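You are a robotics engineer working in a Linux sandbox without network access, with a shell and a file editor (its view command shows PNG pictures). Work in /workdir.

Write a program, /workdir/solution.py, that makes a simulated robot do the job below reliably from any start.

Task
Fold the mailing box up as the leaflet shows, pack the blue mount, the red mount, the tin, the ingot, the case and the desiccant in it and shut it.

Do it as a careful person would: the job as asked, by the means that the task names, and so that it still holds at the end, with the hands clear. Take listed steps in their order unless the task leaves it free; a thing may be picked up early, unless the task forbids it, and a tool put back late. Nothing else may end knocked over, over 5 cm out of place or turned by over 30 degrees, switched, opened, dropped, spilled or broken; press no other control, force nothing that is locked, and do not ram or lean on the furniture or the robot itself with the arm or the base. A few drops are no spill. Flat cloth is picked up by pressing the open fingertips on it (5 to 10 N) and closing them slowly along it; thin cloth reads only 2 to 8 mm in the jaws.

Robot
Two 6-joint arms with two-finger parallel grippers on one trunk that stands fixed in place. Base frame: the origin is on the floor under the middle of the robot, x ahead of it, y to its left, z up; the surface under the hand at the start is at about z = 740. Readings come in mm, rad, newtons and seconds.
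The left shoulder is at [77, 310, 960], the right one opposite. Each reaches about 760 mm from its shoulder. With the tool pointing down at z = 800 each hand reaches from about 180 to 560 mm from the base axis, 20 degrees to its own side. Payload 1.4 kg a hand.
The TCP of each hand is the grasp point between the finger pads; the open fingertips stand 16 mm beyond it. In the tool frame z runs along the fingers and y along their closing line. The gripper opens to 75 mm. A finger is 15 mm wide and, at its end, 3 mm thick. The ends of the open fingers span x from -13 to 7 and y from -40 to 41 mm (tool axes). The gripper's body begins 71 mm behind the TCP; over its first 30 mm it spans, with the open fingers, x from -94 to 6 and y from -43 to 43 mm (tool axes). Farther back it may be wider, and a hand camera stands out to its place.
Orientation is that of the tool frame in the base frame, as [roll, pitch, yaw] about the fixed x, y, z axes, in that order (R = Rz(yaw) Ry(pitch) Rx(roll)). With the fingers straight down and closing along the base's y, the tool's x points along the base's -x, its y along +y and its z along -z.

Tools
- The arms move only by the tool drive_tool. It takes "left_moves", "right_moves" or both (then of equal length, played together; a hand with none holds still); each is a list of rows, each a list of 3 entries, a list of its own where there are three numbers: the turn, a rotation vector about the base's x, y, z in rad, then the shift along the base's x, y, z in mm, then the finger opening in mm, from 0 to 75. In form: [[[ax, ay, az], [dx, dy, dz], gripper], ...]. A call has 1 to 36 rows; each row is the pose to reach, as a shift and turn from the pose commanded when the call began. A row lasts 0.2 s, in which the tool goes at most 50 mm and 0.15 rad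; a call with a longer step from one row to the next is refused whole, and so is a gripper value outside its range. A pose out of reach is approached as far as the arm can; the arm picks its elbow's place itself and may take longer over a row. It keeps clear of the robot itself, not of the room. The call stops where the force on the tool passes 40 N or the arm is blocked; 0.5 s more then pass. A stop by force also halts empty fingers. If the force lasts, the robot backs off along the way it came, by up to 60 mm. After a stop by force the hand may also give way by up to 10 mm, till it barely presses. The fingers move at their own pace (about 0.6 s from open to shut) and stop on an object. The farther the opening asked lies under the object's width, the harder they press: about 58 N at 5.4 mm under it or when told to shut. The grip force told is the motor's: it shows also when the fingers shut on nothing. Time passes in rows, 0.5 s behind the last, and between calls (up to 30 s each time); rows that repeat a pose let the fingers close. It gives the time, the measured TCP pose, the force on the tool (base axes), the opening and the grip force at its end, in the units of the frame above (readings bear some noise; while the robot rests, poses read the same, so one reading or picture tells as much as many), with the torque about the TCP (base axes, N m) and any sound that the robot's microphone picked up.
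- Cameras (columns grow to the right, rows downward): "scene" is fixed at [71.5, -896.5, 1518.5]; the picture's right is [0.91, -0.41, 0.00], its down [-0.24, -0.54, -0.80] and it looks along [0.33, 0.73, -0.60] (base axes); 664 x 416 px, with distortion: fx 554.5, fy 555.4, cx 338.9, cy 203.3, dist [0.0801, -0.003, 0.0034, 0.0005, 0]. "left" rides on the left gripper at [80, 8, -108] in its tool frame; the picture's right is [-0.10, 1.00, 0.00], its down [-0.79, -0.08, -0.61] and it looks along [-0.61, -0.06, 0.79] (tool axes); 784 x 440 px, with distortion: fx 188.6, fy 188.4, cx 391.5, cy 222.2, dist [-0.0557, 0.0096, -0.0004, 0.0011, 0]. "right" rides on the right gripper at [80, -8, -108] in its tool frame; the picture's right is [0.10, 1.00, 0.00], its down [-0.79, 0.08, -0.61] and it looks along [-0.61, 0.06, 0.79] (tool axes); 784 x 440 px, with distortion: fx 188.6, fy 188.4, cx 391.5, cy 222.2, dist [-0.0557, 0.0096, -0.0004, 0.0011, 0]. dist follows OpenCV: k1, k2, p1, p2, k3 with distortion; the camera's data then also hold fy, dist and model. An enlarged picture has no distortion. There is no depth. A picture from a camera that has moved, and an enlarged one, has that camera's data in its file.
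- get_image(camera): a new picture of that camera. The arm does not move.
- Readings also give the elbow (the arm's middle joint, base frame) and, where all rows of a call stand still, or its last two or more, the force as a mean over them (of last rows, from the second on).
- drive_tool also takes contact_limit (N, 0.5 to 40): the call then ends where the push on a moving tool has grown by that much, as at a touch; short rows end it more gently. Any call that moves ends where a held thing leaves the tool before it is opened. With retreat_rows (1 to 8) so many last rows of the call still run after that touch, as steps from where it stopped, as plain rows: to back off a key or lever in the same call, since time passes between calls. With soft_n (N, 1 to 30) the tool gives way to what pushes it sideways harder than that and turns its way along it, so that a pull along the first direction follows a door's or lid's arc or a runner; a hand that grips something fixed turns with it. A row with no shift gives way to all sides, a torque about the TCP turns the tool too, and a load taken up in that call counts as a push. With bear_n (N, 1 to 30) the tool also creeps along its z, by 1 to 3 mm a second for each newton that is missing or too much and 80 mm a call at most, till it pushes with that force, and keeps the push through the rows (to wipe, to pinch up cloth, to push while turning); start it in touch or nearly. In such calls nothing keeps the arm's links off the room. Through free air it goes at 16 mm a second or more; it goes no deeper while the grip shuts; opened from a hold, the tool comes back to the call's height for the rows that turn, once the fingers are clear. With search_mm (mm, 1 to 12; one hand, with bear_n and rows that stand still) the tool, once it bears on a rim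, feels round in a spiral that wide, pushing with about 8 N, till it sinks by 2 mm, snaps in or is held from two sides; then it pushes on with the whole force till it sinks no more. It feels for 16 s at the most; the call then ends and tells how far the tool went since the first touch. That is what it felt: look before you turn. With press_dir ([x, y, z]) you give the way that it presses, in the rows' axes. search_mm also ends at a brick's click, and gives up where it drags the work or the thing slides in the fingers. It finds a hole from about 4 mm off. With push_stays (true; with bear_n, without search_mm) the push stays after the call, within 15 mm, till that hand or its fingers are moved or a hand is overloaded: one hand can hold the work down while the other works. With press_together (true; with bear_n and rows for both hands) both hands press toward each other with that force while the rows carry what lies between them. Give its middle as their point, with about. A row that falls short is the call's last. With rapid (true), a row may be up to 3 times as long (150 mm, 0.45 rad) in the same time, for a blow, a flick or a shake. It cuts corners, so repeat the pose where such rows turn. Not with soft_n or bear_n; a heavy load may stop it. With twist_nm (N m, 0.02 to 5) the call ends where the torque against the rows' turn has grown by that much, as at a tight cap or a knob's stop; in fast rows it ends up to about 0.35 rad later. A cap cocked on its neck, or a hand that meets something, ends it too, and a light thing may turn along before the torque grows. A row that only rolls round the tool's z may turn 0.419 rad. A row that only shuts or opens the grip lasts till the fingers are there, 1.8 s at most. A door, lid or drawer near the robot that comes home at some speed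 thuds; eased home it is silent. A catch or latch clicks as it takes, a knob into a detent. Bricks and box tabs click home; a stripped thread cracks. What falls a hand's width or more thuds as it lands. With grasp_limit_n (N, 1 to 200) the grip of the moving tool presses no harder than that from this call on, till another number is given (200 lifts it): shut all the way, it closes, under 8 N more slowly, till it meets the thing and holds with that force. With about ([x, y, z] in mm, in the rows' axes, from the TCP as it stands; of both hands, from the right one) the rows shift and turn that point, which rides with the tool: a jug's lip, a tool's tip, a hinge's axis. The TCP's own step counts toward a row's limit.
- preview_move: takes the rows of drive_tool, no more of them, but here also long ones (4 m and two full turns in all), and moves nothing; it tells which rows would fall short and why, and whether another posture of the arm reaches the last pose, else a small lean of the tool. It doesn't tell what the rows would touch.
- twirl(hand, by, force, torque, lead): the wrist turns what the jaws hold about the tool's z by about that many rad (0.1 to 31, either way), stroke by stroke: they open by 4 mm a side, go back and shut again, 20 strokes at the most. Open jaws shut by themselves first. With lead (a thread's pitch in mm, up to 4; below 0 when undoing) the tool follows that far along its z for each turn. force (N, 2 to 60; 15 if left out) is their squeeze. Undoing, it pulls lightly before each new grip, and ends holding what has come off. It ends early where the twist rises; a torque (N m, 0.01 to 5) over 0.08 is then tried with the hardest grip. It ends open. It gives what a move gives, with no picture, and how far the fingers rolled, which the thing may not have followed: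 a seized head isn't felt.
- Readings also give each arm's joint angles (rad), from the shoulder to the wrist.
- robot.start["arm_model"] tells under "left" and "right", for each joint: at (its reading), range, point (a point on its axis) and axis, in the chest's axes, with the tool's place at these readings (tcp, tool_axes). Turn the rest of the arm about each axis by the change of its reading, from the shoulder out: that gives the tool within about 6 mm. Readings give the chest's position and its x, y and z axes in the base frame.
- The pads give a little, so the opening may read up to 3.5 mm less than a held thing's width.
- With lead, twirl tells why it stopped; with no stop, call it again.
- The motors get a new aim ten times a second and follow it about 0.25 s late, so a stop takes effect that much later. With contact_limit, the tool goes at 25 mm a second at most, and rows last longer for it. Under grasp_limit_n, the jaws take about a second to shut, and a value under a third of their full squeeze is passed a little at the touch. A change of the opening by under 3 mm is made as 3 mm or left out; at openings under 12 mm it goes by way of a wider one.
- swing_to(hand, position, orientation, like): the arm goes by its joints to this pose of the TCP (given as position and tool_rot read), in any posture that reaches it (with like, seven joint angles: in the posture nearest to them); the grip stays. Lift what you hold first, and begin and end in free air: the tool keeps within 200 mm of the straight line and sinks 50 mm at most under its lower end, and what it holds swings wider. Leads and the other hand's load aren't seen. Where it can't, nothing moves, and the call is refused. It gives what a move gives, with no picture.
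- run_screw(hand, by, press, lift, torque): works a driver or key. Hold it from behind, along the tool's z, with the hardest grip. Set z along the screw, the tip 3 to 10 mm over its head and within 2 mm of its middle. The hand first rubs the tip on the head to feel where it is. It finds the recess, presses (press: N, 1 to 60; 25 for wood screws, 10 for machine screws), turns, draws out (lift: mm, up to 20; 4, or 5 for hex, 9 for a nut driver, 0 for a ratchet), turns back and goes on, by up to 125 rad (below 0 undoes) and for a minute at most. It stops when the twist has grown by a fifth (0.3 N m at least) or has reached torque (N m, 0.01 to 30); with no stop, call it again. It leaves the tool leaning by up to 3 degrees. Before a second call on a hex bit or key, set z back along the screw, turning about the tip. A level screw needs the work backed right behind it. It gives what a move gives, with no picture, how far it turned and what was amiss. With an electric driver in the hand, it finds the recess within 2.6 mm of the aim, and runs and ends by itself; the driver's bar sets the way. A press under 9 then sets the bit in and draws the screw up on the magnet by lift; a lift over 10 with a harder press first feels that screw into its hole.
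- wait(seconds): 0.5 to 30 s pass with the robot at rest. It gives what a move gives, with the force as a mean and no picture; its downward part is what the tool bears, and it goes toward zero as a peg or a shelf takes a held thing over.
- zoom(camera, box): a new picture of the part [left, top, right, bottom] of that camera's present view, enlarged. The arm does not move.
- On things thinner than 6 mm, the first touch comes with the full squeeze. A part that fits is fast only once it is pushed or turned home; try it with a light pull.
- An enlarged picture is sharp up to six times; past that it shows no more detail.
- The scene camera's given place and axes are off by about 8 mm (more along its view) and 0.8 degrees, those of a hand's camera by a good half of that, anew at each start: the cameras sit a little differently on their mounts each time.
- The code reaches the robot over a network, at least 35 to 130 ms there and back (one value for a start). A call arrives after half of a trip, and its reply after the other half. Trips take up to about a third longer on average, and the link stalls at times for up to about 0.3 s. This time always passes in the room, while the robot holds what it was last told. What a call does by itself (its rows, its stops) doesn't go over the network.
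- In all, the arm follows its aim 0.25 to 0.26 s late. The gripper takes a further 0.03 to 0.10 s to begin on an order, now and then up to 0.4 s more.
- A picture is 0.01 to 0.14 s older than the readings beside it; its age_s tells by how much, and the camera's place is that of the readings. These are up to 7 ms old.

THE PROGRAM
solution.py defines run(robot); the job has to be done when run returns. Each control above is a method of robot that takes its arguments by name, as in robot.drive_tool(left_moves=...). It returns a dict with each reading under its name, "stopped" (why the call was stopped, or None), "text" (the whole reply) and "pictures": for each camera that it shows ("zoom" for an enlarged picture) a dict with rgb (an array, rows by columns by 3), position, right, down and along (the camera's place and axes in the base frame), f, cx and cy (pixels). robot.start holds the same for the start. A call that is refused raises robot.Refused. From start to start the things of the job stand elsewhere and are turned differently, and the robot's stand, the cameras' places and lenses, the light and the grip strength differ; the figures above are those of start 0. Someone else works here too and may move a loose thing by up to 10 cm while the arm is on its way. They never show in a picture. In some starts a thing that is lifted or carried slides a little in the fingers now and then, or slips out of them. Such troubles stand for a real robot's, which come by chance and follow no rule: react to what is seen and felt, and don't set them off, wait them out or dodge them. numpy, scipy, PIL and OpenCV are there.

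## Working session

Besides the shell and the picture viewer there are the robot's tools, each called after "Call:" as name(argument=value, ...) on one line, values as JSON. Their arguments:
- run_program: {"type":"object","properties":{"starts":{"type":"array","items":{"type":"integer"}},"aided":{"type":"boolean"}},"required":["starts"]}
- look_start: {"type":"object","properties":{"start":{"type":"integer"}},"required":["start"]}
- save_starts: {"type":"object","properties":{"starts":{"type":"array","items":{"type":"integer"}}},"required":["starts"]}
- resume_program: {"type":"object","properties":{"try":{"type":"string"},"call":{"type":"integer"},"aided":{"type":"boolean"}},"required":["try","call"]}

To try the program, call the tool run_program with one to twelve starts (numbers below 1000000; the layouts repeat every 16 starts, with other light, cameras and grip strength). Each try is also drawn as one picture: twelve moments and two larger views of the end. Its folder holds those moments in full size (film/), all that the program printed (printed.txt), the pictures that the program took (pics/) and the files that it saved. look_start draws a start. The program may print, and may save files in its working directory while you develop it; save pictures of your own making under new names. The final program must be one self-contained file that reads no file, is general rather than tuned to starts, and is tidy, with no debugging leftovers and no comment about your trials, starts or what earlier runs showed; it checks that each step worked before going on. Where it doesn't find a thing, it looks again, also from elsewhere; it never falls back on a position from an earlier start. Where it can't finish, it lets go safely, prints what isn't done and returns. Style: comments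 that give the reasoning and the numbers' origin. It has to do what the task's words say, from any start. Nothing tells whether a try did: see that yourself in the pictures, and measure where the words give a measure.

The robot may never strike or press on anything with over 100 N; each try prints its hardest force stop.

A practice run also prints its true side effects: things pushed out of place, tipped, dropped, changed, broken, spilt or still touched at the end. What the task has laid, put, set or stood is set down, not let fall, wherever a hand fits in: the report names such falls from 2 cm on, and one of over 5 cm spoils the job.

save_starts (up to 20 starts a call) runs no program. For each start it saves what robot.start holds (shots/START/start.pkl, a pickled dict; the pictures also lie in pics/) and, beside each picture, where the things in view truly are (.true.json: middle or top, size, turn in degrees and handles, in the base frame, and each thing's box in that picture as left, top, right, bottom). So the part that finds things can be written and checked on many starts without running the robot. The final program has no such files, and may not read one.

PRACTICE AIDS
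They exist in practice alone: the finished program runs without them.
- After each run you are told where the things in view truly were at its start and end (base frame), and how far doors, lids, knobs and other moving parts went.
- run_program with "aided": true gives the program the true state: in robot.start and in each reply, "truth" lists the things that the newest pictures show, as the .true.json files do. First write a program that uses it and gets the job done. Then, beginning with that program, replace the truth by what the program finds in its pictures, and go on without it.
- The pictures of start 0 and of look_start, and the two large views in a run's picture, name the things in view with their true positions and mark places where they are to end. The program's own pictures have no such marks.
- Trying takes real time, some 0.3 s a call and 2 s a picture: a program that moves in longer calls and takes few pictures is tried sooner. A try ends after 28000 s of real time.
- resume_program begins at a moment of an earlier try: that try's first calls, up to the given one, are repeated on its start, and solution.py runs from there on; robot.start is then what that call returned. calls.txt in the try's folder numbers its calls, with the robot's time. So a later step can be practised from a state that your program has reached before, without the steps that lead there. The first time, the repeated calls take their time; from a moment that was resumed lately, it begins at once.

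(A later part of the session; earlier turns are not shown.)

```bash
cd /workdir && cat src/h_steps.py
```

```text
# ---------------------------------------------------------------- the leaflet's steps

TRAY = (394, 120)  # where both hands reach the tray well


def lack(job):
    """The shift that the flat blank needs for the left hand to work on its far side."""
    x, y, _ = apply(job.box.pose, (120, 10, 0))
    goal = np.clip(y, 90, 330)
    reach = job.left.points[0, 0] + np.sqrt(445 ** 2 - (goal - job.left.points[0, 1]) ** 2)
    return np.array([np.clip(x, 420, min(reach, job.far - 55)) - x, goal - y, 0])


def fold_far_side(job):
    def act():
        if job.box.angles['far side'] < 58 and np.linalg.norm(lack(job)) > 16:
            drag(job, lack(job) + 10 * unit(lack(job)))
        else:
            stand_up(job, 'far', 20, 0, -1, job.spot(370, 187), job.spot(410, 187))

    job.look()
    repeat(job, 'the far side is not up', ['far side'], lambda: job.box.angles['far side'] > 76, act, 14)


def fold_near_side(job):
    def act():
        bring(job, job.spot(420, 187), 25, 12)
        stand_up(job, 'near', -40, 30, 1, job.spot(385, 160, 27), job.spot(380, 166))

    repeat(job, 'the near side is not up', ['near side'], lambda: job.box.angles['near side'] > 76, act, 10)


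def fold_front_ears(job):
    for side, u, holder in (('near', 60, upright(180, 45, -85)), ('far', -60, upright(155, 45, -100))):
        def act():
            bring(job, job.spot(380, 166), 20, 6)
            hold(job, job.right, (u, -165), holder, 8)
            turn_ear(job, side, 'front')
            unhold(job, job.right)

        name = side + ' front ear'
        repeat(job, f'the {name} is not folded', [name], lambda: job.box.angles[name] > 74, act)


def crease_front_wall(job):
    """Tips the tray over the front wall, which then stands off the table far enough for a finger."""
    def act():
        held = grab(job, 'near side', -35, 22, 32, 1)
        carry(job, held, job.spot(400, 170))
        tip_tray(job, 'front wall', held, 55)
        job.box.angles['front wall'] = spring_back(55)
        carry(job, held, job.spot(*TRAY))
        release(job, job.left, held)

    repeat(job, 'the front wall is not creased', ['front wall'], lambda: job.box.angles['front wall'] > 19, act)


def astride(v, z, lean, opening, which=1):
    """The right hand with its fingers in line with v, and the leading (1) or trailing one at a place."""
    return put(turn(Y, -8) @ upright(180, lean, -90), (0, v, z), finger(which * opening / 2))


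def roll_front_wall(job):
    """One finger lifts the wall, bends its end over the ears and leads that down inside.

    It keeps near the free edge: on a short lever it would push the wall so hard that the ears
    swing in under the inner wall. The other finger comes down outside, so that closing the two
    lays the plies together.
    """
    rig, arm = job.rig, job.right

    def touch(wall, top, inner, out):
        """The v and z of a fingertip that lies on the inner wall's back, `out` from its crease."""
        M = folded('inner wall', {'front wall': wall, 'wall top': top, 'inner wall': inner})
        return apply(M, (0, -141.3 - out, 0))[1:] - (2.5 * max(sin(wall + top + inner), 0), 0)

    def follow(way, mm):  # v, z, lean, opening, and the push along v and z
        rig.move(arm, [astride(*row[:4]) for row in way], [row[3] for row in way],
                 [np.array([0, *row[4:]]) for row in way], finger(way[-1][3] / 2), mm=mm, rad=0.05, rest=2)

    wall, top = job.box.angles['front wall'], max(job.box.angles['wall top'], 0)
    if job.box.angles['inner wall'] < 30:
        way = [(*touch(wall - 8 + t * (96 - wall), top + 5 * t, top / 6 + 4 * t, 22 + 9 * t),
                30 - 22 * t, 4 + 42 * t, 3 * t, 0) for t in np.linspace(0, 1, 5)]
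        job.approach(arm, astride(way[0][0] - 45, way[0][1], 30, 4), 4)
        follow(way, 10)
        for angle in (12, 25, 42, 60, 78):  # round the wall's top
            if angle > top:
                follow([(*touch(91, angle, 11, 31), 5, 46, 5 * cos(angle + 18), -5.5 * sin(angle + 18))], 6)
    else:  # its end is curled from an earlier roll, so the other finger raises it by its outside
        job.approach(arm, astride(-140, 30, 48, 75, -1), 75)
        way = ((-125, 26, 48, 75), (-92, 32, 40, 70), (-91, 40, 20, 52), (-92, 42, 8, 44))
        rig.move(arm, [astride(*row, -1) for row in way], [row[3] for row in way], 3 * Y, mm=8, rad=0.05)
    for v, z, *push in ((-50, 43, -0.5, -7), (-52, 36, -0.5, -11), (-57, 28, 0, -13), (-62, 18, 0, -11)):
        follow([(v, z, 0, v + 94, *push)], 6)
        if rig.tip(arm)[2] < 15:
            break
    if rig.tip(arm)[2] > 27:
        raise Failed('the inner wall does not go down')
    rig.move(arm, astride(-83, 6, 0, 0), [8], -6 * Z, mm=3, rest=2)
    rig.move(arm, [astride(-83, z, 0, 0) for z in (6, 20)], 26, mm=8)


def seat_tabs(job):
    """Squeezes the plies together, which brings the tabs over the slots, and strokes them in.

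    That takes a grip of about 10 N: under a hard one the inner wall sticks to the ears. The jaws
    land some 0.6 mm off what is asked, which makes 6 N, so the grip is tried till it reads right.
    """
    rig, arm, start, opening = job.rig, job.right, astride(-83, 30, 0, 0), 8.7
    for _ in range(12):
        with contextlib.suppress(Slipped):
            rig.move(arm, start, 14, mm=8)
            rig.grip(arm, opening, grasp_limit_n=200)
            opening += np.clip(arm.squeeze - 10, -8, 8) / 20
            for force in (10, 14, 18, 23) if 4 < arm.squeeze < 18 else ():
                if rig.heard.count('click') < 2 and rig.tip(arm)[2] > 14:  # else it has slid down
                    rig.move(arm, start, push=-force * Z, mm=4, rest=3)
            rig.move(arm, rig.where(arm), mm=8)  # the push ends before the fingers open
        if 'click' in rig.heard:
            break
    rig.grip(arm, 25)
    rig.move(arm, astride(-83, 80, 0, 0))


def press_wall_top(job, u):
    """Presses the inner wall's tabs into the floor's slots."""
    rig, arm, top = job.rig, job.right, put(upright(270, 8, -130), (u, -82, 52))
    job.rest(job.left)
    job.approach(arm, shift(0, 0, 10) @ top, 50)
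    rig.move(arm, [top] * 3, push=[-3 * Z, -10 * Z, -20 * Z], mm=8, rest=2)
    rig.move(arm, [top, shift(0, 0, 35) @ top], push=[-2 * Z, None])


def fold_front_wall(job):
    def curl():
        """Finds how far a wall that has sprung open keeps the bends of an earlier roll."""
        views = job.look('front wall')
        boxes = [Box(job.box.pose, {**job.box.angles, 'wall top': top, 'inner wall': inner})
                 for top, inner in ((0, 0), (25, 4), (50, 8), (50, 36), (50, 64))]
        job.box = max(boxes, key=lambda box: scan(views, box, 'front wall'))

    def act():
        if job.box.angles['front wall'] < 80:
            if job.box.angles['wall top'] > 20:
                curl()
            bring(job, job.spot(*TRAY), 20, 6)
            hold(job, job.left, (0, 60), upright(175, 36, 90), 18)
            try:
                roll_front_wall(job)
            except Failed:
                job.box.angles.update({'front wall': 48, 'wall top': 50, 'inner wall': 8})
                raise
            job.box.angles.update({'front wall': 90, 'wall top': 81, 'inner wall': 99, 'near side': 89,
                                   'far side': 89, 'near front ear': 90, 'far front ear': 90})
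            seat_tabs(job)
            unhold(job, job.left)
        else:  # the tabs stand in the slots' mouths, or beside them
            press_wall_top(job, 0)
            if 'click' not in rig.heard:
                job.approach(job.right, astride(-83, 65, 0, 0), 50)
                rig.move(job.right, astride(-83, 30, 0, 0), mm=15)
                seat_tabs(job)
        for u in (-50, 50):  # over each of the two tabs
            if rig.heard.count('click') == 1:
                press_wall_top(job, u)

    rig = job.rig
    rig.heard = ''
    repeat(job, 'the front wall has not clicked home', ['front wall'],
           lambda: 'click' in rig.heard and job.box.angles['front wall'] > 80, act, 6)


def fold_back_ears(job):
    """The right hand stands against the front wall, so that the tray can't turn with the ear."""
    rig, stopper = job.rig, put(upright(270, 45, -95), (0, -94.5, 18))
    for side in ('near', 'far'):
        def act():
            bring(job, job.spot(*TRAY), 20, 6)
            job.approach(job.right, shift(0, -20, 0) @ stopper, 70)
            rig.move(job.right, stopper, mm=8)
            turn_ear(job, side, 'back')
            rig.move(job.right, shift(0, -25, 7) @ stopper)

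        name = side + ' back ear'
        repeat(job, f'the {name} is not folded', [name], lambda: job.box.angles[name] > 74, act)


def fold_back_wall(job):
    """The wall stays up by a third of the way, and holds the lid off the table."""
    def act():
        bring(job, job.spot(*TRAY), 20, 6)
        held = grab(job, 'near side', 35, 24, -18, 1)
        carry(job, held, job.spot(400, 95, 10))
        tip_tray(job, 'back wall', held, 84)
        job.box.angles['back wall'] = 30
        carry(job, held, job.spot(405, 70))
        release(job, job.left, held)

    repeat(job, 'the back wall is not folded', ['back wall'], lambda: job.box.angles['back wall'] > 20, act)


def fold_wings(job):
    """The wrist's range takes a wing half of the way; a second grip takes it past square."""
    ways = {'near wing': ((job.spot(405, 70), (48, 28, 65, -1), 30, 105), (job.spot(405, 40, 13), (48, 28, 68, 1), 80, 157)),
            'far wing': ((job.spot(405, 40, 13), (48, 28, 90, -1), 0, 98), (job.spot(405, 40, 13), (35, 22, 40, 1), 75, 157))}
    for name, (start, finish) in ways.items():
        def act():
            place, *way = start if job.box.angles[name] < 40 else finish
            bring(job, place, 15, 4)
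            bend(job, name, *way)

        repeat(job, f'the {name} is not folded', ['back wall', name], lambda: job.box.angles[name] > 86, act, 6)


def fold_flap(job):
    """The flap is only folded square: it is its spring that holds the lid shut."""
    def act():
        bring(job, job.spot(405, 40, 13), 25, 14)
        bend(job, 'flap', (0, 17, -15, -1), 0, 94)

    repeat(job, 'the flap is not folded', ['back wall', 'flap'], lambda: job.box.angles['flap'] > 40, act)


def inside(job, item, pose, margin=0):
    """Whether an item stands where neither the walls nor the lid's wings and flap will meet it."""
    u, v, _ = apply(inv(job.box.pose), item.rim(pose)).T
    return min(89 - np.abs(u).max(), v.min() + 66, 80 - v.max()) > margin


def slot_for(job, item):
    """The item's slot, shifted if what is packed already leaves no room there for the fingers."""
    def worth(way):
        pose = job.box.pose @ rigid(turn(Z, yaw), (u + way[0], v + way[1], CARD))
        space = min([other.distance(item.rim(pose)).min() for other in job.items if other.packed] + [12])
        return space - 0.4 * np.hypot(*way) - 99 * (not inside(job, item, pose, 6)), pose

    u, v, yaw = item.slot
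    return max(map(worth, itertools.product(range(-18, 19, 3), repeat=2)), key=lambda pair: pair[0])[1]


def pack_item(job, item):
    """Brings an item to its slot, by way of a handier place if it can't be taken well for that."""
    def best(choices):
        return max(((plan_grasp(job, item, goals)[0], goals) for goals in choices), key=lambda pair: pair[0])

    wanted, leeway = [9, -5], 14  # merits under which it is set aside first; how far off it may stand
    for _ in range(10):
        slot = slot_for(job, item)
        merit, goals = best([alike(item, slot)])
        if wanted and merit < wanted[0]:
            barred = grid(MAP_X, MAP_Y, TABLE)[..., 1] > job.box.pose[1, 3] - 175
            other, places = best([[], *parking(job, item, barred)])
            if other > merit + 4:
                if transfer(job, item, places):
                    wanted.pop(0)
                else:
                    survey(job)
                continue
        if transfer(job, item, goals):
            item.pose, quality = item.match(job.look(), *slot[:2, 3], CARD)
            item.packed = quality > 0.4 and inside(job, item, item.pose) and gap(item.pose, slot)[0] < leeway
            if item.packed:
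                return
            leeway = np.inf
        survey(job)
    raise Failed(f'the {item.name} is not packed')


def pack(job):
    bring(job, job.spot(403, 45), 20, 7)
    for item in job.items:
        if not item.packed:
            pack_item(job, item)


def sweep_lid(job):
    """The left hand brings the lid over, and holds it with the flap well above the front wall.

    While the lid is steep, the fingertip keeps to one spot of it: sliding, it would drag the box.
    """
    rig, wall, lid = job.rig, job.box.angles['back wall'], job.box.angles['lid']

    def behind(wall, lid, opening=75, out=139):
        lean = np.interp(wall + lid, [30, 90, 135, 155], [35, 20, 14, 35])
        place = apply(folded('lid', {'back wall': wall, 'lid': lid}), (0, 134.3 + out, 0))
        return put(turn(Y, -15) @ upright(180, lean, 90), place, finger(opening / 2))

    # The push would shift the box, so the right hand stands against its front wall.
    stopper = astride(-91.5, 25, 45, 0)
    job.approach(job.right, shift(0, -25, 5) @ stopper, 0)
    rig.move(job.right, stopper, mm=8)
    job.approach(job.left, behind(wall, lid) @ shift(0, 18, -65), 75)
    way = [behind(a, lid) for a in np.linspace(wall, 90, 7)]
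    rig.move(job.left, [way[0] @ shift(0, 18, 0)] + way, mm=22)
    rig.move(job.left, [behind(88, a) for a in np.linspace(lid, max(lid, 50), 7)[1:]], push=-Z, mm=22)
    rig.move(job.left, [behind(88, 60, 50, 120), behind(88, 67, 0, 100)], [50, 0], -Z, finger(0), mm=8)
    job.box.angles.update({'back wall': 88, 'lid': 67})


def tuck_flap(job):
    """A fingertip folds the flap under and draws it down; the pad's friction is ample for that.

    The other finger hovers over the lid, which it would hold down if the first one slid.
    """
    rig, arm, trailing = job.rig, job.right, finger(-37.5)

    def on_flap(lid, flap, out, lean):
        _, v, z = apply(folded('flap', {'back wall': 88, 'lid': lid, 'flap': flap}), (0, 297.6 + out, 0))
        return astride(v, z, lean, 75, -1)

    rig.move(arm, [astride(-140, 55, 45, 0), astride(-160, 140, 45, 0)], mm=25)
    rig.move(arm, [shift(0, -10, 25) @ on_flap(67, 53, 16, 38), shift(0, 0, 9) @ on_flap(67, 53, 16, 38)], 75,
             point=trailing, mm=15)
    rig.steer(arm, shift(0, 0, 6) @ on_flap(67, 53, 16, 38))
    rig.steer(arm, shift(0, 0, -2) @ on_flap(70, 56, 16, 38))
    # The left hand's shut fingers, set on the table, bear the push from behind.
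    brace = put(turn(Y, -8) @ upright(180, 14, 90), (0, 95, 0))
    rig.move(job.left, [shift(0, 20, 20) @ rig.where(job.left), shift(0, 25, 95) @ brace, shift(0, 15, 12) @ brace,
                        shift(0, 0, 5) @ brace], mm=25)
    rig.steer(job.left, shift(0, 0, 4) @ brace)
    rig.move(job.left, brace, push=-12 * Z, mm=5)
    way = ((70, 58, 16, 18, 0.5), (70, 72, 18, 18, 2.5), (71, 88, 20, 18, 4), (73, 102, 21, 17, 5))
    rig.move(arm, [on_flap(*row[:4]) for row in way], push=[row[4] * Y - 1.5 * Z for row in way], point=trailing, mm=5)
    # The flap's edge, some 14 mm under the fingertip, has to pass the inner wall at v = -78.
    for v, z in ((-63, 75), (-64, 66), (-65, 58), (-67, 49)):
        rig.steer(arm, astride(v, z, 15, 75, -1))
    rig.move(arm, [astride(-1, 63, 8, 75), astride(-12, 58, 1, 75)], push=[Y - 3 * Z, -3 * Z], point=finger(37.5), mm=5)
    press_lid(job)
    rig.move(job.left, [brace, shift(0, 20, 20) @ brace], mm=15)


def press_lid(job):
    """Presses the lid home. On a flap that is outside, it stops 12 mm higher."""
    rig, arm, leading = job.rig, job.right, finger(37.5)
    rig.move(arm, [astride(-45, z, -6, 75) for z in (52, 50)], push=[-2 * Z, -4 * Z], point=leading, mm=6, rest=2)
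    if rig.tip(arm, leading)[2] > 56:
        raise Failed('the lid does not go home')
    rig.wait(6)
    rig.move(arm, shift(0, 0, 30) @ rig.where(arm), mm=8)
    job.box.angles.update({'back wall': 88, 'lid': 92, 'flap': 86, 'near wing': 90, 'far wing': 90,
                           'near back ear': 90, 'far back ear': 90})


def shut(job):
    def lid():
        """180 when the lid lies level; the flap is inside from 166 on."""
        return job.box.angles['back wall'] + job.box.angles['lid']

    def act():
        try:
            if lid() > 166:
                job.rest(job.left)
                job.approach(job.right, astride(-45, 95, -6, 75), 75)
                press_lid(job)
            else:
                sweep_lid(job)
                tuck_flap(job)
        except Failed:
            job.box.angles.update({'back wall': 65, 'lid': 48})  # where it springs back to
            raise

    job.look('back wall', 'lid')
    repeat(job, 'the lid is not shut', ['back wall', 'lid'], lambda: lid() > 172, act, 5)
```

```bash
cd /workdir && cat src/a_core.py
```

```text
import contextlib
import itertools

import cv2
import numpy as np
from scipy.spatial.transform import Rotation

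# Units: mm, N and degrees; only joint angles and rotation vectors are in rad. Poses are 4 x 4.
X, Y, Z = np.eye(3)
TABLE = 740.0
TIP = np.array([-1.0, 0.0, 16.0])  # middle of the fingertips, in the tool frame


class Failed(Exception):
    """A step did not do what it should."""


class Slipped(Failed):
    """A move was stopped since the fingers lost touch with what they held."""


# ---------------------------------------------------------------- geometry

def sin(degrees):
    return np.sin(np.radians(degrees))


def cos(degrees):
    return np.cos(np.radians(degrees))


def unit(v):
    return v / np.linalg.norm(v, axis=-1, keepdims=True)


def spin(vector):
    """The matrix of a rotation vector."""
    return cv2.Rodrigues(np.asarray(vector, float))[0]


def spin_of(R):
    return Rotation.from_matrix(R).as_rotvec()


def turn(axis, degrees):
    return spin(np.radians(degrees) * np.asarray(axis, float))


def rigid(R=None, p=(0, 0, 0)):
    M = np.eye(4)
    if R is not None:
        M[:3, :3] = R
    M[:3, 3] = p
    return M


def shift(x, y, z):
    return rigid(None, (x, y, z))


def about(point, R):
    return rigid(R, point - R @ point)


def inv(M):
    return rigid(M[:3, :3].T, -M[:3, :3].T @ M[:3, 3])


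def apply(M, points):
    return np.asarray(points, float) @ M[:3, :3].T + M[:3, 3]


def nudge(six):
    """A small pose change from three turns (degrees) and three shifts."""
    return rigid(spin(np.radians(six[:3])), six[3:6])


def nudge_of(M):
    return np.r_[np.degrees(spin_of(M[:3, :3])), M[:3, 3]]


def on_table(x, y, yaw=0.0):
    return rigid(turn(Z, yaw), (x, y, TABLE))


def heading(v):
    return np.degrees(np.arctan2(v[1], v[0]))


def wrap(degrees, period=360):
    return (degrees + period / 2) % period - period / 2


def pointing(along, x_axis):
    """The tool's orientation from the direction of its fingers and of its x axis."""
    return np.column_stack([x_axis, np.cross(along, x_axis), along])


def upright(camera_side, lean=0.0, lean_side=0.0):
    """Fingers down and the camera toward one heading, then the wrist leant toward another."""
    down = pointing(-Z, np.array([cos(camera_side), sin(camera_side), 0]))
    return turn([-sin(lean_side), cos(lean_side), 0], lean) @ down


def put(R, place, point=TIP):
    """The tool pose that has this orientation and brings a point of the tool to a place."""
    return rigid(R, np.asarray(place, float) - R @ point)


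def finger(offset):
    """The tip of the finger that stands this far along the closing line."""
    return TIP + offset * Y


def between(A, B, t, point=TIP):
    R = spin(t * spin_of(B[:3, :3] @ A[:3, :3].T)) @ A[:3, :3]
    return put(R, (1 - t) * apply(A, point) + t * apply(B, point), point)


def gap(A, B):
    """How far two poses lie apart, in mm and in rad."""
    return np.linalg.norm(B[:3, 3] - A[:3, 3]), np.linalg.norm(spin_of(B[:3, :3] @ A[:3, :3].T))


# ---------------------------------------------------------------- the arms

JOINTS = [0, 1, 3, 4, 5, 6]  # the third of the seven listed joints does not move
# Joint stiffness in N m/rad, from how far the tool trails its command under a known force.
STIFFNESS = np.array([80.0, 80.0, 80.0, 10.0, 10.0, 10.0])
# Mean and spread of `Arm.errors` on this make of arm, measured with the hand cameras.
USUAL_ERRORS = np.r_[np.zeros(6), 0.04, 0.07, 0.45, 0.75, 0, -1.2, np.zeros(10)]
ERROR_SPREAD = np.r_[0.7, 1, 1, 2, 2, 2, 0.05, 0.08, 0.15, 0.25, 0.3, 0.5, 0.1, 14, 6, 5, [0.4] * 3, [5] * 3]
ELBOW = 0.55  # at 0.25 rad the arm is straight; near that it wobbles and reads false forces
PLAY = np.radians(0.12)  # the first joint trails its reading by this much


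def camera_pose(picture):
    axes = np.array([picture['right'], picture['down'], picture['along']]).T
    return rigid(Rotation.from_matrix(axes).as_matrix(), picture['position'])


class Arm:
    """One arm: its kinematics, its errors and the command that it was last given.

    The readings lie some degrees off the truth. `errors` holds what explains that: the offsets
    of the six joints, the sag of four of them per N m, and small shifts of the arm's base and
    of its camera. All poses that go in or out are true ones.
    """

    def __init__(self, name, start):
        model = start['arm_model'][name]
        chest = rigid(None, (0, 0, round(start['chest position'][2])))
        self.name = name
        self.zero = np.array(model['at'])[JOINTS]
        self.low, self.high = np.array(model['range'])[JOINTS].T
        self.low[2] = ELBOW
        self.points = apply(chest, model['point'])[JOINTS]
        self.axes = unit(np.array(model['axis'])[JOINTS])
        self.tool = chest @ rigid(Rotation.from_matrix(np.array(model['tool_axes']).T).as_matrix(),
                                  model['tcp'])
        self.errors = USUAL_ERRORS.copy()
        self.joints = self.zero
        self.opening = start[name + '_opening']  # the opening last asked for
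        self.read(start)
        self.mount = inv(self.reading) @ camera_pose(start['pictures'][name])
        self.bias = np.zeros(6)  # how far the joints' commands lie beyond their aim
        self.give_in()
        self.unsure = False  # whether the command is known only roughly

    def read(self, reply):
        R = Rotation.from_euler('xyz', reply[self.name + '_tool_rot']).as_matrix()
        self.reading = rigid(R, reply[self.name + '_position'])
        joints = np.array(reply[self.name + '_joint angles'])[JOINTS]
        joints[0] = np.clip(self.joints[0], joints[0] - PLAY, joints[0] + PLAY)
        self.joints = joints
        self.width, self.squeeze = reply[self.name + '_opening'], reply[self.name + '_grip_force']

    def give_in(self):
        """After a move that fell short, the aim lies about where the tool is."""
        self.command = self.chain(self.joints + self.bias)[0] if self.bias.any() else self.reading
        self.aim, self.unsure = self.joints, True

    def chain(self, q):
        """The tool pose that these joint angles give, with each joint's point and axis."""
        M, points, axes = np.eye(4), [], []
        for point, axis, angle in zip(self.points, self.axes, q - self.zero):
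            points.append(apply(M, point))
            axes.append(M[:3, :3] @ axis)
            M = M @ about(point, spin(axis * angle))
        return M @ self.tool, np.array(points), np.array(axes)

    def bend(self, q, errors):
        """What the true joint angles have over their readings."""
        M, points, axes = self.chain(q)
        # Rough masses in kg of upper arm, forearm, wrist and hand, and the joints that bear each.
        loads = ((1.5, points[1:3].mean(0), 2), (1.0, points[2:4].mean(0), 3),
                 (0.4, points[4], 4), (0.9, apply(M, (-44, 0, -100)), 6))
        torque = np.zeros(6)
        for mass, place, n in loads:
            torque[:n] -= 9.81e-3 * mass * (np.cross(axes[:n], place - points[:n]))[:, 2]
        return np.radians(errors[:6] + np.r_[0, errors[6:10], 0] * torque)

    def pose(self, q=None, errors=None):
        """The true pose of the tool at these readings, by default the present ones."""
        q = self.joints if q is None else q
        errors = self.errors if errors is None else errors
        base = rigid(None, self.points[1])
        return base @ nudge(errors[10:16]) @ inv(base) @ self.chain(q + self.bend(q, errors))[0]

    def eye(self, q=None, errors=None):
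        errors = self.errors if errors is None else errors
        return self.pose(q, errors) @ self.mount @ nudge(errors[16:])

    def solve(self, goal, q=None):
        """The readings that bring the tool to a true pose, and by how many mm they miss it.

        At a joint's end the fingertips' place goes before the tool's direction: a turn of 1 rad
        counts as 100 mm.
        """
        if q is None:  # elbow up, facing the goal
            facing = heading(goal[:3, 3] - self.points[0])
            roll = wrap(facing + 180 - heading(goal[:3, 0]))
            q = np.radians([facing * self.axes[0, 2], 45, 75, 60, 90, roll * self.axes[0, 2]])
        low, high = self.low + 0.015, self.high - 0.015
        q = np.clip(q, low, high)
        base = rigid(None, self.points[1])
        goal = base @ inv(nudge(self.errors[10:16])) @ inv(base) @ goal
        bend, step = self.bend(q, self.errors), np.zeros(6)
        for _ in range(40):
            q = np.clip(q + step * 0.4 / max(np.abs(step).max(), 0.4), low, high)
            if np.abs(step).max() > 0.02:
                bend = self.bend(q, self.errors)
            M, points, axes = self.chain(q + bend)
            tip = apply(M, TIP)
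            miss = np.r_[apply(goal, TIP) - tip, 100 * spin_of(goal[:3, :3] @ M[:3, :3].T)]
            J = np.vstack([np.cross(axes, tip - points).T, 100 * axes.T])
            while True:  # joints that would pass their end are left out
                step = np.linalg.solve(J.T @ J + 20 * np.eye(6), J.T @ miss)
                stuck = ((q <= low) & (step < 0)) | ((q >= high) & (step > 0))
                if not stuck.any():
                    break
                J[:, stuck] = 0
            if np.abs(step).max() < 2e-4:
                break
        return q, np.linalg.norm(miss)

    def spring(self, q, force, point):
        """How far the joints' commands have to lie beyond q to push with this force."""
        M, points, axes = self.chain(q)
        return np.cross(axes, apply(M, point) - points) @ force / 1000 / STIFFNESS

    def lag(self):
        """How far the tool is from its aim; in free air, friction makes that 12 mm at most."""
        return gap(self.chain(self.aim)[0], self.chain(self.joints)[0])[0]

    def margin(self, q):
        return np.degrees(min((q - self.low).min(), (self.high - q).min()))


def lines_with(words, reply):
    return ''.join(line for line in reply['text'].splitlines() if words in line)


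class Rig:
    """The robot, moved by true poses. Those of `move` are given in the frame `self.frame`."""

    def __init__(self, robot):
        self.robot = robot
        self.left, self.right = Arm('left', robot.start), Arm('right', robot.start)
        self.frame = np.eye(4)
        self.heard = ''

    def call(self, name, **arguments):
        try:
            reply = getattr(self.robot, name)(**arguments)
        except self.robot.Refused as refusal:
            raise Failed(f'{name} was refused: {refusal}') from None
        if 'left_position' in reply:
            self.left.read(reply)
            self.right.read(reply)
        self.heard += lines_with('heard', reply)
        return reply

    def wait(self, seconds):
        stopped = self.call('wait', seconds=seconds)['stopped']
        if stopped:
            self.abandon(self.left if 'left hand' in stopped else self.right, stopped, pushing=False)

    def abandon(self, arm, trouble, pushing):
        """Takes note that the robot has dropped its command, and gives up the move."""
        arm.bias = arm.bias * pushing
        arm.give_in()
        self.left.unsure = self.right.unsure = True
        raise (Slipped if 'left the tool' in trouble else Failed)(trouble)

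    def play(self, arm, rows, **options):
        """Drives through rows of (joint aim, joint bias, opening)."""
        for first in range(0, len(rows), 36):
            moves, start = [], arm.command
            for arm.aim, arm.bias, arm.opening in rows[first:first + 36]:
                arm.command = arm.chain(np.clip(arm.aim + arm.bias, arm.low + 0.01, arm.high - 0.01))[0]
                moves.append([spin_of(arm.command[:3, :3] @ start[:3, :3].T).tolist(),
                              (arm.command[:3, 3] - start[:3, 3]).tolist(),
                              float(np.clip(arm.opening, 0, 75))])
            reply = self.call('drive_tool', **{arm.name + '_moves': moves}, **options)
            if reply['stopped'] or arm.lag() > 50:
                self.abandon(arm, reply['stopped'] or f'the {arm.name} hand went astray', pushing=False)
            if lines_with('hand out of reach', reply):
                self.abandon(arm, f'the {arm.name} hand fell short', pushing=True)

    @staticmethod
    def rows(arm, knots, mm, rad):
        """Cuts the way between knots of (aim, bias, opening) into rows of at most mm and rad."""
        rows = []
        for a, b in zip(knots, knots[1:]):
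            far, angle = gap(arm.chain(a[0] + a[1])[0], arm.chain(b[0] + b[1])[0])
            n = int(max(far / mm, angle / rad)) + 1
            rows += [[u + (v - u) * (i + 1) / n for u, v in zip(a, b)] for i in range(n)]
        return rows

    def move(self, arm, poses, opening=None, push=None, point=TIP, mm=35, rad=0.12, rest=0,
             slack=20, **options):
        """Leads the fingertips along straight lines through one pose or several.

        The joints are soft, so a force is made by commanding beyond the pose: `push` is that
        force at `point`. It and `opening` are one for all poses or a list with one for each.
        """
        poses = poses if isinstance(poses, list) else [poses]
        pushes = push if isinstance(push, list) else [push] * len(poses)
        openings = opening if isinstance(opening, list) else [opening] * len(poses)
        at_once = opening is not None and not isinstance(opening, list)
        knots = [(arm.aim, arm.bias, opening if at_once else arm.opening)]
        here = arm.pose(arm.aim)
        for pose, force, width in zip(poses, pushes, openings):
            goal, (q, bias, was) = self.frame @ pose, knots[-1]
            far, angle = gap(here, goal)
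            n = int(max(far / mm, angle / rad)) + 1
            force = np.zeros(3) if force is None else self.frame[:3, :3] @ np.array(force, float)
            for t in np.arange(1, n + 1) / n:
                q, miss = arm.solve(between(here, goal, t, point), q)
                if miss > slack:
                    raise Failed(f'a pose is out of the {arm.name} arm\'s reach')
                knots.append((q, (1 - t) * bias + t * arm.spring(q, force, point),
                              was if width is None else was + t * (width - was)))
            here = goal
        rows = self.rows(arm, knots, min(1.2 * mm, 46), min(1.2 * rad, 0.14))
        self.play(arm, rows + rows[-1:] * rest, **options)

    def steer(self, arm, pose, times=1):
        """Brings the tool to a pose against an unknown load: what it lacks is added to the command."""
        for _ in range(times):
            q = arm.solve(self.frame @ pose, arm.aim)[0]
            bias = arm.bias + arm.aim - arm.joints
            self.play(arm, self.rows(arm, [(arm.aim, arm.bias, arm.opening), (q, bias, arm.opening)],
                                     6, 0.05))

    def grip(self, arm, opening, rest=2, **options):
        self.play(arm, [(arm.aim, arm.bias, opening)] * (1 + rest), **options)

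    def swing(self, arm, goal, opening=None):
        """Goes through free air to a pose of the base frame, by the joints, so that none wraps."""
        q, miss = arm.solve(goal)
        if miss > 60:
            raise Failed(f'a pose is out of the {arm.name} arm\'s reach')
        opening = arm.opening if opening is None else opening
        start, knots = arm.aim, [(arm.aim, arm.bias, opening)]
        floor = min(apply(arm.pose(start), TIP)[2], apply(goal, TIP)[2])
        n = int(np.abs(q - start).max() / 0.1) + 1
        for t in np.arange(1, n + 1) / n:
            way = start + t * (q - start)
            pose = arm.pose(way)
            dip = floor - apply(pose, TIP)[2]
            if dip > 2:
                way = arm.solve(shift(0, 0, dip) @ pose, way)[0]
            knots.append((way, np.zeros(6), opening))
        self.play(arm, self.rows(arm, knots, 44, 0.135))
        arm.unsure = arm.unsure or arm.lag() > 18

    def recover(self, arm):
        """Rows count from the last command, which is not known after a stop: this sets it anew."""
        arm.bias = np.zeros(6)
        arm.give_in()
        with contextlib.suppress(Failed):
            reply = self.call('swing_to', hand=arm.name, position=arm.command[:3, 3].tolist(),
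                              orientation=Rotation.from_matrix(arm.command[:3, :3]).as_euler('xyz').tolist(),
                              like=np.insert(arm.aim, 2, 0).tolist())
            arm.unsure = bool(reply['stopped'])

    def where(self, arm):
        """The true pose of the tool in `self.frame`."""
        return inv(self.frame) @ arm.pose()

    def tip(self, arm, point=TIP):
        return apply(self.where(arm), point)
```

```bash
cd /workdir && cat src/g_fold.py src/z_run.py
```

```text
# ---------------------------------------------------------------- ways to handle card

def spring_back(top):
    """The angle that a crease keeps when it has been held at `top` for 5 s; measured."""
    return (top - 13) / 1.5


def pinch(name, along, out, slant, flip):
    """The tool on the flat blank with a panel between its fingers, which come from its free edge.

    `along` and `out` place the fingertips from the hinge's middle. `slant` turns the tool in the
    panel's plane, and `flip` (1 or -1) tells to which side the camera stands.
    """
    panel = PANELS[name]
    way = -(cos(slant) * panel.out + sin(slant) * panel.along)
    return put(pointing(way, flip * np.cross(Z, way)), panel.hinge + along * panel.along + out * panel.out)


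def repeat(job, what, hinges, done, act, tries=4):
    """Acts and looks till a step is done."""
    for _ in range(tries):
        if done():
            return
        try:
            act()
        except Failed:
            job.let_go()
            job.look(*hinges, wide=True)
        else:
            job.look(*hinges)
    if not done():
        raise Failed(what)


def drag(job, way):
    """Shifts the flat blank under a lightly pressed fingertip. It can't be turned like that."""
    rig, arm, start = job.rig, job.left, job.box.pose
    middle, goal = apply(start, (0, 0, CARD)), shift(*way) @ start
    leans = [put(upright(180, lean, 180), middle) for lean in (0, 10, 20, 30)]
    press = inv(start) @ next((pose for pose in leans if arm.solve(shift(0, 0, 60) @ pose)[1] < 1), leans[-1])
    job.approach(arm, shift(0, 0, 15) @ press, 0)
    rig.move(arm, [press, press], push=[None, -6 * Z], mm=6)
    pull = 2.5 * unit(way @ start[:3, :3])  # against the friction of card on wood
    rig.move(arm, inv(start) @ goal @ press, push=pull - 6 * Z, mm=12)
    rig.move(arm, shift(0, 0, 30) @ rig.where(arm), mm=15)
    job.settle(goal)


def bring(job, goal, mm, degrees):
    """Sees to it that the box is near a pose; it is carried there by a side that is up."""
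    def there():
        far, angle = gap(job.box.pose, goal)
        return far < mm and np.degrees(angle) < degrees

    def act():
        if job.box.angles['near side'] > 60:
            held = grab(job, 'near side', -10, 24, 0, 1)
        elif gap(job.box.pose, goal)[0] > mm:
            return drag(job, goal[:3, 3] - job.box.pose[:3, 3])
        else:
            held = grab(job, 'far side', 10, 24, -20, -1)
        carry(job, held, goal)
        release(job, job.left, held)

    repeat(job, 'the box could not be brought to its place', [], there, act, 5)


def carry(job, held, goal):
    """Moves the box over the table by the panel that the left hand holds at the pose `held`."""
    job.rig.move(job.left, [held, inv(job.box.pose) @ goal @ held], mm=15, rad=0.06)
    job.settle(goal)


def clamp(job, arm, poses, opening=0):
    """Shuts the fingers on a panel. Card reads about 1.4 mm, nothing reads 0."""
    job.rig.move(arm, poses, opening, rest=3)
    if arm.width < 0.5:
        raise Failed('no card is in the fingers')


def release(job, arm, pose):
    job.rig.move(arm, pose, 25, rest=1)
    job.rig.move(arm, pose @ shift(0, 0, -50))


def fork(job, name, flip):
    """Bends up a panel that lies too flat to be pinched.

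    The outer finger slides over the table against the panel's edge. The inner one comes down on
    the card inside the crease, and its friction bears the squeeze. The hand then leans about
    the inner finger, and the outer one takes the edge up with it.
    """
    rig, arm, panel = job.rig, job.left, PANELS[name]
    angle = max(job.box.angles[name], 0)
    job.forks += 1
    first, along = ((-4.2, 10), (-3.5, 0), (-5, 18))[job.forks % 3]
    first, top = (first, 22) if angle < 7 else (-1, 27)
    edge = panel.hinge + along * panel.along + panel.length * cos(angle) * panel.out - CARD / 2 * Z
    outer, inner = finger(-flip * 37.5), finger(flip * 37.5)

    def tool(lean, place, point):
        return put((folded(name, {name: 90 + lean}) @ pinch(name, 0, 0, 0, flip))[:3, :3], place, point)

    job.approach(arm, tool(-8, edge + 7 * panel.out + (15 + panel.length * sin(angle)) * Z, outer), 75)
    way = [tool(-8, edge + out * panel.out, outer) for out in (7, 7, -6)]
    rig.move(arm, way, push=[None, -3 * Z, -3 * Z - panel.out], point=outer, mm=8)
    pivot = rig.tip(arm, outer) * (1, 1, 0) - 75 * panel.out + CARD * Z
    force = -21 * Z - 7 * panel.out
    rig.move(arm, [tool(first - 1, pivot, inner), tool(first, pivot, inner)], push=[force / 5, force], point=inner,
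             mm=10, rad=0.04)
    rig.grip(arm, panel.length * cos(angle) - 6, 0, grasp_limit_n=13)
    width = arm.width
    inner = finger(flip * width / 2)
    pivot += (75 - width) / 2 * panel.out
    rig.move(arm, tool(top, pivot, inner), push=-18 * Z - 2.5 * panel.out, point=inner, rad=0.08)
    rig.wait(3)
    job.box.angles[name] = angle + 14
    inner = finger(flip * arm.width / 2)
    pivot = rig.tip(arm, inner) * (1, 1, 0) + CARD * Z
    rig.move(arm, tool(top, pivot + 4 * Z, inner), [arm.width + 6], point=inner, mm=25, grasp_limit_n=200)
    rig.move(arm, [tool(top / 2, pivot + height * Z, inner) for height in (15, 60)], 75)


def scoop(job, name, along, slant, flip):
    """Pinches a half raised panel from above: the closing outer finger stands it upright.

    Gives how far from the hinge the fingertips hold it.
    """
    rig, arm, panel = job.rig, job.left, PANELS[name]
    angle, low = job.box.angles[name], 7.5 * sin(abs(slant))
    reach, rise = panel.length * cos(angle), panel.length * sin(angle) - CARD / 2
    tool = folded(name, {name: 90}) @ pinch(name, along, 0, slant, flip)

    def at(out, height):
        return shift(*(out * panel.out + (height + low - CARD / 2) * Z)) @ tool

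    job.approach(arm, at(reach / 2, rise + 20), reach + 16)
    rig.move(arm, at(reach / 2, CARD), push=-2 * Z, mm=12)
    # The hand rises as it shuts, so that the panel's edge stays at one height on the finger.
    widths = [share * reach for share in (1, 0.75, 0.5, 0.3)]
    edges = [panel.length * unit(np.array([width, rise])) for width in widths]
    way = [at(out - width / 2, height - rise + 0.5) for (out, height), width in zip(edges, widths)]
    clamp(job, arm, way + [at(8, edges[-1][1] - rise + 3.5)] * 2, widths + [0, 0])
    return rig.tip(arm)[2] - CARD / 2


def grab(job, name, along, out, slant, flip):
    """Pinches a panel that stands more or less upright; gives the tool's pose."""
    held = folded(name, {name: min(90, job.box.angles[name] + 4)}) @ pinch(name, along, out, slant, flip)
    job.approach(job.left, held @ shift(0, 0, -55), 30)
    job.rig.move(job.left, held, mm=20)
    clamp(job, job.left, held)
    return held


def stand_up(job, side, along, slant, flip, lean_at, end_at):
    """One move toward raising a side, as its present angle allows.

    It is leant far inward at the box pose `lean_at`, since it springs back by 60 degrees.
    """
    rig, arm, name = job.rig, job.left, side + ' side'
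    if job.box.angles[name] < 29:
        fork(job, name, flip)
        return
    if job.box.angles[name] < 58:
        out = scoop(job, name, along, slant, flip)
    else:
        out = PANELS[name].length - 26
        grab(job, name, along, out, slant, flip)

    def at(angle):
        return folded(name, {name: angle}) @ pinch(name, along, out, slant, flip)

    top = 149
    carry(job, at(90), lean_at)
    rig.move(arm, [at(a) for a in np.linspace(90, top, 5)], push=-2 * Z, rad=0.08)
    rig.wait(6)
    rest = spring_back(top)
    # The ears slide off the walls' edges meanwhile, and stay bent outward a little.
    job.box.angles.update({name: rest, side + ' front ear': -9, side + ' back ear': -9})
    rig.move(arm, [at(a) for a in np.linspace(top, rest + 6, 5)[1:]], push=-Z, rad=0.1)
    carry(job, at(rest + 6), end_at)
    release(job, arm, at(rest + 6))


def hold(job, arm, place, R, force):
    """Holds the box down with the shut fingers of one hand."""
    pose = put(R, (*place, CARD))
    job.approach(arm, shift(0, 0, 15) @ pose, 0)
    job.rig.move(arm, [pose, pose], push=[-2 * Z, -force * Z], mm=8)


def unhold(job, arm):
    job.rig.move(arm, shift(0, 0, 30) @ job.rig.where(arm), mm=20)


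def bend(job, name, grip, first, top, angles=None):
    """Pinches a panel that stands free and turns it about its crease to `top`.

    Where the wrist can't lie along the panel, the fingers come at the angle `first`, and turn the
    panel that far as they shut. `angles` are those that other hinges are to have meanwhile.
    """
    rig, arm, now = job.rig, job.left, job.box.angles[name]

    def at(angle):
        return folded(name, {**job.box.angles, **(angles or {}), name: angle}) @ pinch(name, *grip)

    first = max(now, first)
    over = shift(*0.7 * (apply(at(now), TIP) - apply(at(first), TIP))) @ at(first)
    job.approach(arm, over @ shift(0, 0, -50), 40)
    rig.move(arm, over, mm=20)
    clamp(job, arm, at(first))
    rig.move(arm, [at(a) for a in np.linspace(first, top, 9)[1:]], rad=0.12)
    rig.wait(5)
    job.box.angles[name] = rest = spring_back(top)
    rig.move(arm, [at(a) for a in np.linspace(top, max(rest, first), 4)[1:]], rad=0.13)
    release(job, arm, at(max(rest, first)))


def turn_ear(job, side, end):
    """Turns an ear inward from above. The wrist's roll does not reach a straight front ear."""
    s, flip, first = 1 if side == 'far' else -1, *((1, 20) if end == 'front' else (-1, 0))
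    stand = {side + ' side': min(86, job.box.angles[side + ' side'] + 4)}
    bend(job, f'{side} {end} ear', (5 * s, 42, 90 * s, flip), first, 147, stand)


def tip_tray(job, wall, held, top):
    """Creases the front or back wall by tipping the tray over it, held by a side."""
    job.rig.move(job.left, [tipped(wall, a) @ held for a in np.linspace(0, top, 7)], push=-2 * Z, rad=0.08)
    job.rig.wait(4)
    job.rig.move(job.left, [tipped(wall, a) @ held for a in np.linspace(top, 0, 6)[1:]], rad=0.1)


def tipped(wall, angle):
    """The box's tray, tipped up about the hinge of its front or back wall."""
    return inv(folded(wall, {wall: angle}))
# ---------------------------------------------------------------- the job

STEPS = [gauge, clear_way, fold_far_side, fold_near_side, fold_front_ears, crease_front_wall,
         fold_front_wall, fold_back_ears, fold_back_wall, fold_wings, fold_flap, pack, shut]


def do(job, step):
    """Each step goes by what it sees, so it can be begun anew where it has given up."""
    try:
        step(job)
    except Failed:
        job.let_go()
        step(job)


def run(robot):
    job = Job(robot)
    for i, step in enumerate(STEPS):
        try:
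            do(job, step)
        except Failed as trouble:
            job.let_go()
            undone = ', '.join(step.__name__.replace('_', ' ') for step in STEPS[i:])
            print(f'Stopped, since {trouble}. Not done: {undone}.')
            break
    else:
        print('The box is folded, packed and shut.')
    for arm in (job.right, job.left):
        with contextlib.suppress(Failed):
            job.rest(arm)
```

```bash
cd /workdir && cat src/e_job.py
```

```text
# ---------------------------------------------------------------- what the robot knows

# Fingertip x, y and height over the table, camera side, lean and lean side. The poses turn all
# joints widely, keep the blank in view and stay clear of the leaflet and of the robot itself.
GAUGING = {
    'left': [(370, 170, 200, 180, 0, 0), (310, 320, 80, 250, 50, 60), (290, 310, 90, 250, 45, 60),
             (360, 160, 160, 90, 40, 240), (380, 140, 180, 80, 40, 240), (440, 390, 90, 140, 50, 150),
             (360, 260, 90, 120, 50, 120), (440, 410, 160, 160, 45, 120), (310, 300, 180, 220, 50, 150),
             (370, 120, 80, 230, 35, 210), (440, 50, 80, 250, 50, 210), (380, 30, 160, 200, 0, 120)],
    'right': [(320, 50, 160, 160, 25, 150), (320, 60, 170, 220, 40, 180), (440, 50, 170, 210, 25, 180),
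              (400, -20, 160, 270, 45, 300), (320, -50, 120, 270, 50, 300), (350, -70, 90, 240, 50, 240),
              (400, -80, 90, 170, 55, 240), (390, -10, 90, 110, 50, 270), (300, 60, 140, 130, 45, 240),
              (360, -100, 100, 120, 45, 300), (310, -100, 90, 150, 45, 330)]}
RESTS = {'left': (330, 450, 210, 190, 0, 0), 'right': (330, -300, 210, 180, 0, 0)}
FINGER_ENDS = np.array([[4.6, -39.6, 16], [4.6, 39.6, 16]])  # the corners that a hand's camera sees topmost


def stance(x, y, height, *orientation):
    return put(upright(*orientation), (x, y, TABLE + height))


class Job:
    """The robot and what it has seen."""

    def __init__(self, robot):
        self.rig = Rig(robot)
        self.left, self.right = self.rig.left, self.rig.right
        self.box = Box(on_table(420, 170))  # the middle of the search for it
        self.items = make_items()
        self.table = None  # the table's top on the map
        self.far = self.leaflet_end = None  # x of the leaflet's foot, and y of its right end
        self.forks = 0  # counts them, so that no two in a row are alike
        self.misses = []  # the tool poses of grasps that came to nothing
        self.offset = 0.0  # along x, of all places at which the box is worked on

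    def view(self, arm, pose=None):
        if pose is not None:
            self.travel(arm, pose)
            self.rig.wait(0.5)
        return View(self.rig.call('get_image', camera=arm.name)['pictures'][arm.name], arm.eye())

    def lifted(self, pose):
        """A pose of the base frame, raised if need be till the fingertips clear the box."""
        return shift(0, 0, max(0, self.box.corners()[:, 2].max() + 28 - apply(pose, TIP)[2])) @ pose

    def rise(self, arm):
        here = arm.pose(arm.aim)
        if gap(here, self.lifted(here))[0] > 8:
            self.rig.move(arm, inv(self.rig.frame) @ self.lifted(here), slack=70)

    def travel(self, arm, pose, opening=None):
        """Goes over the box to a pose of the base frame."""
        self.rise(arm)
        if arm.unsure:
            self.rig.recover(arm)
        self.rig.swing(arm, self.lifted(pose), opening)
        if gap(pose, self.lifted(pose))[0] > 1:
            self.rig.move(arm, inv(self.rig.frame) @ pose, mm=22, slack=60)

    def approach(self, arm, pose, opening):
        self.travel(arm, self.rig.frame @ pose, opening)

    def let_go(self):
        """Frees whatever the hands hold or press, and draws them back along the fingers and up."""
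        for arm in (self.right, self.left):
            if apply(arm.pose(), TIP)[2] < self.box.corners()[:, 2].max() + 20:
                with contextlib.suppress(Failed):
                    self.rig.move(arm, self.rig.where(arm), mm=15)
                    self.rig.grip(arm, min(arm.width + 16, 75), grasp_limit_n=200)
                    self.rig.move(arm, self.rig.where(arm) @ shift(0, 0, -45), mm=15)
                with contextlib.suppress(Failed):
                    self.rise(arm)

    def rest(self, arm):
        pose = stance(*RESTS[arm.name])
        if gap(arm.pose(), pose)[0] > 25:
            self.travel(arm, pose, 75)

    def spot(self, x, y, yaw=0.0):
        return on_table(x + self.offset, y, yaw)

    def settle(self, pose):
        self.box.pose = self.rig.frame = pose

    def look(self, *hinges, wide=False):
        """Measures the box anew. The named hinges may have moved far since it was last seen.

        In one view two angles of a panel can look alike, so each is seen from over both sides.
        """
        views, spots = [], [(-70, 20, 0, 0), (125, 20, 0, 13)]  # u, v, the camera's turn and the lean
        if wide or {'front wall', 'back wall'} & set(hinges):  # also from over the lid
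            spots += [(-40, 170, 80, 0), (125, 250, 0, 13)]
        for dv, side in ((0, 90), (-60, 130), (50, 110)):
            side += np.clip(self.box.place[2], -30, 30)
            try:
                self.rest(self.right)
                for u, v, more, lean in spots:
                    x, y, _ = apply(self.box.pose, (u, v + dv, 0))
                    x = np.clip(x, 310, min(self.far - 75, 505))
                    views.append(self.view(self.left, self.lifted(stance(x, y, 125, side + more, lean, 160))))
            except Failed:
                self.let_go()
                continue
            if track(views, self.box, hinges):
                self.settle(self.box.pose)
                return views
        raise Failed('the box is not to be made out')


def scan(views, box, name):
    """Sets a hinge to the angle at which the views show most of the edges that they should."""
    def score(angle):
        box.angles[name] = angle
        found, seen = evidence(views, box, reach=2)
        return found - 0.5 * seen - 0.05 * abs(angle - expected)

    panel, expected = PANELS[name], box.angles[name]
    lever = ((RIM[MOVED_BY[RIM_PANEL, HINGES.index(name)]] - panel.hinge) @ panel.out).max()
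    merit, box.angles[name] = max((score(angle), angle) for angle in np.arange(*panel.span, np.degrees(2.8 / lever)))
    return merit


def track(views, box, hinges):
    """Fits the box to the views, and tells whether they bear the result out."""
    poses, named = [view.pose for view in views], np.isin(HINGES, hinges)
    steady = ~MOVED_BY[RIM_PANEL][:, named].any(1)
    for ranges in ((36, 8, 4, 2), (120, 42, 10, 6)):
        trial = Box(box.pose, box.angles)
        for view, pose in zip(views, poses):
            view.pose = pose
        search(views, trial, *ranges, steady)
        refine(views, trial, np.r_[20, 20, 10, np.full(len(HINGES), 0.01)], (0.01, 0.01), (10, 7, 5, 3), steady)
        for name in hinges:
            scan(views, trial, name)
        refine(views, trial, np.r_[20, 20, 10, np.where(named, 10, 0.7)], (0.15, 0.8), (4, 3, 2, 2))
        found, seen = evidence(views, trial)
        if found > 80 and found > 0.75 * seen:
            box.pose, box.angles = trial.pose, trial.angles
            return True
    return False


def finger_pixels(views, mount):
    """Where the ends of the open fingers are in a hand's pictures."""
    bright = np.percentile([view.rgb[150:270, :, 0] for view in views], 75, axis=0).astype(np.float32)
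    views[0].pose, pixels = mount, []
    for column, row in views[0].project(FINGER_ENDS)[0].astype(int):
        patch = cv2.resize(bright[row - 172:row - 128, column - 22:column + 22], None, fx=4, fy=4)
        rows, columns = np.nonzero(patch <= (np.percentile(patch, 3) + np.median(patch[:30])) / 2)
        top = np.array([columns[rows < rows.min() + 8].mean(), rows.min()])
        pixels.append((top + 0.5) / 4 - 22.5 + (column, row))
    return np.array(pixels)


def fit_arm(arm, box, sightings, box_doubt, rounds, fingers=None):
    """Fits the arm's errors to camera poses measured against the blank; gives each one's miss."""
    def misses(x):
        blank = on_table(*x[22:])
        rows = [white @ nudge_of(inv(blank @ pose) @ arm.eye(q, x[:22])) for q, pose, white, _ in sightings]
        if fingers is not None:
            view = sightings[0][3]
            view.pose = arm.mount @ nudge(x[16:22])
            rows.append(np.r_[(view.project(FINGER_ENDS)[0] - fingers).ravel() / 0.6, 0, 0])
        return np.array(rows)

    x, usual = np.r_[arm.errors, box.place], np.r_[USUAL_ERRORS, box.place]
    prior = np.r_[ERROR_SPREAD, [box_doubt] * 3] ** -2.0
    for _ in range(rounds):
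        miss, step = misses(x), np.zeros(25)
        J = np.stack([(misses(x + 0.01 * e) - miss) * 100 for e in np.eye(25)], -1)
        for scale in (np.inf, 12, 6, 4):
            weight = 1 / (1 + ((miss + J @ step) ** 2).sum(1) / scale ** 2)
            step = -np.linalg.solve(np.einsum('n,nij,nik->jk', weight, J, J) + np.diag(prior),
                                    np.einsum('n,nij,ni->j', weight, J, miss) + prior * (x - usual))
        x = x + step
    arm.errors, box.pose = x[:22], on_table(*x[22:])
    return np.linalg.norm(misses(x), axis=1)[:len(sightings)]


def sight_blank(view, box, lost):
    """The camera's pose in the frame of the flat blank and its weighting, if the blank is seen."""
    blank = Box(box.pose)
    search([view], blank, *((176, 180, 16, 7.5) if lost else (48, 10, 8, 2.5)))
    if lost:
        box.pose = blank.pose
    spread = refine([view], blank, np.full(3 + len(HINGES), 0.01), (5, 30), (24, 18, 12, 8, 5, 3, 2, 2))
    found, seen = evidence([view], blank)
    if found > 110 and found > 0.8 * seen:
        # The arm does not come to rest twice alike: that adds about 0.08 degrees and 0.5 mm.
        spread = 0.5 * spread[-6:, -6:] + np.diag(np.repeat([0.08, 0.5], 3) ** 2)
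        return inv(blank.pose) @ view.pose, np.linalg.inv(np.linalg.cholesky(spread))
    return None


def gauge_arm(job, arm):
    """Measures an arm's errors against the flat blank. The left arm also fixes where that lies."""
    sightings, box_doubt = [], 50 if arm is job.left else 0.01
    for pose in GAUGING[arm.name]:
        view = job.view(arm, stance(*pose))
        seen = sight_blank(view, job.box, lost=arm is job.left and not sightings)
        if seen:
            sightings.append((arm.joints, *seen, view))
            fit_arm(arm, job.box, sightings, box_doubt, 1)
    job.rest(arm)
    if len(sightings) < 7:
        return None
    views = [sighting[3] for sighting in sightings]
    good = fit_arm(arm, job.box, sightings, box_doubt, 2, finger_pixels(views, arm.mount)) < 7
    for q, _, _, view in sightings:
        view.pose = arm.eye(q)
    return views if good.sum() >= max(7, len(good) - 2) else None


def gauge(job):
    """Finds the blank, the errors of both arms, and how much room the table has."""
    job.rest(job.right)
    for _ in range(3):
        views = gauge_arm(job, job.left)
        more = views and gauge_arm(job, job.right)
        if more:
            measure_room(job, views + more)
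            before = job.box.place
            job.look()
            if np.abs(job.box.place - before).max() < 7:  # else it was moved meanwhile
                return
    raise Failed('the blank was not seen well enough to gauge the arms')


def measure_room(job, views):
    """The table's near edge and the leaflet's foot bound the strip in which the box is folded."""
    wood, _ = chart(views, 'wood', 0)
    local = apply(inv(job.box.pose), grid(MAP_X, MAP_Y, TABLE))
    blank = np.any([panel.covers(local, 6) for panel in PANELS.values()], axis=0)
    strip = (MAP_Y > -200) & (MAP_Y < 450)
    top = cv2.medianBlur(((wood > 0.5) | blank).astype(np.uint8), 5)
    top = cv2.morphologyEx(top, cv2.MORPH_CLOSE, disc(36))[:, strip] > 0  # closes over the things
    middle = np.searchsorted(MAP_X, 420)
    near = np.percentile(MAP_X[top.argmax(0)], 70)
    ends = np.where(top[middle:].all(0), MAP_X[-1], MAP_X[middle + top[middle:].argmin(0)])
    job.far = np.percentile(ends[MAP_Y[strip] > 50], 15)
    # The places are laid out for a strip that holds at least x from 335 to 545.
    job.offset = np.clip(max(near - 335, 0) + min(job.far - 545, 0), -40, 40)
    job.leaflet_end = MAP_Y[strip][np.argmax(ends < job.far + 80)] - 15
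```

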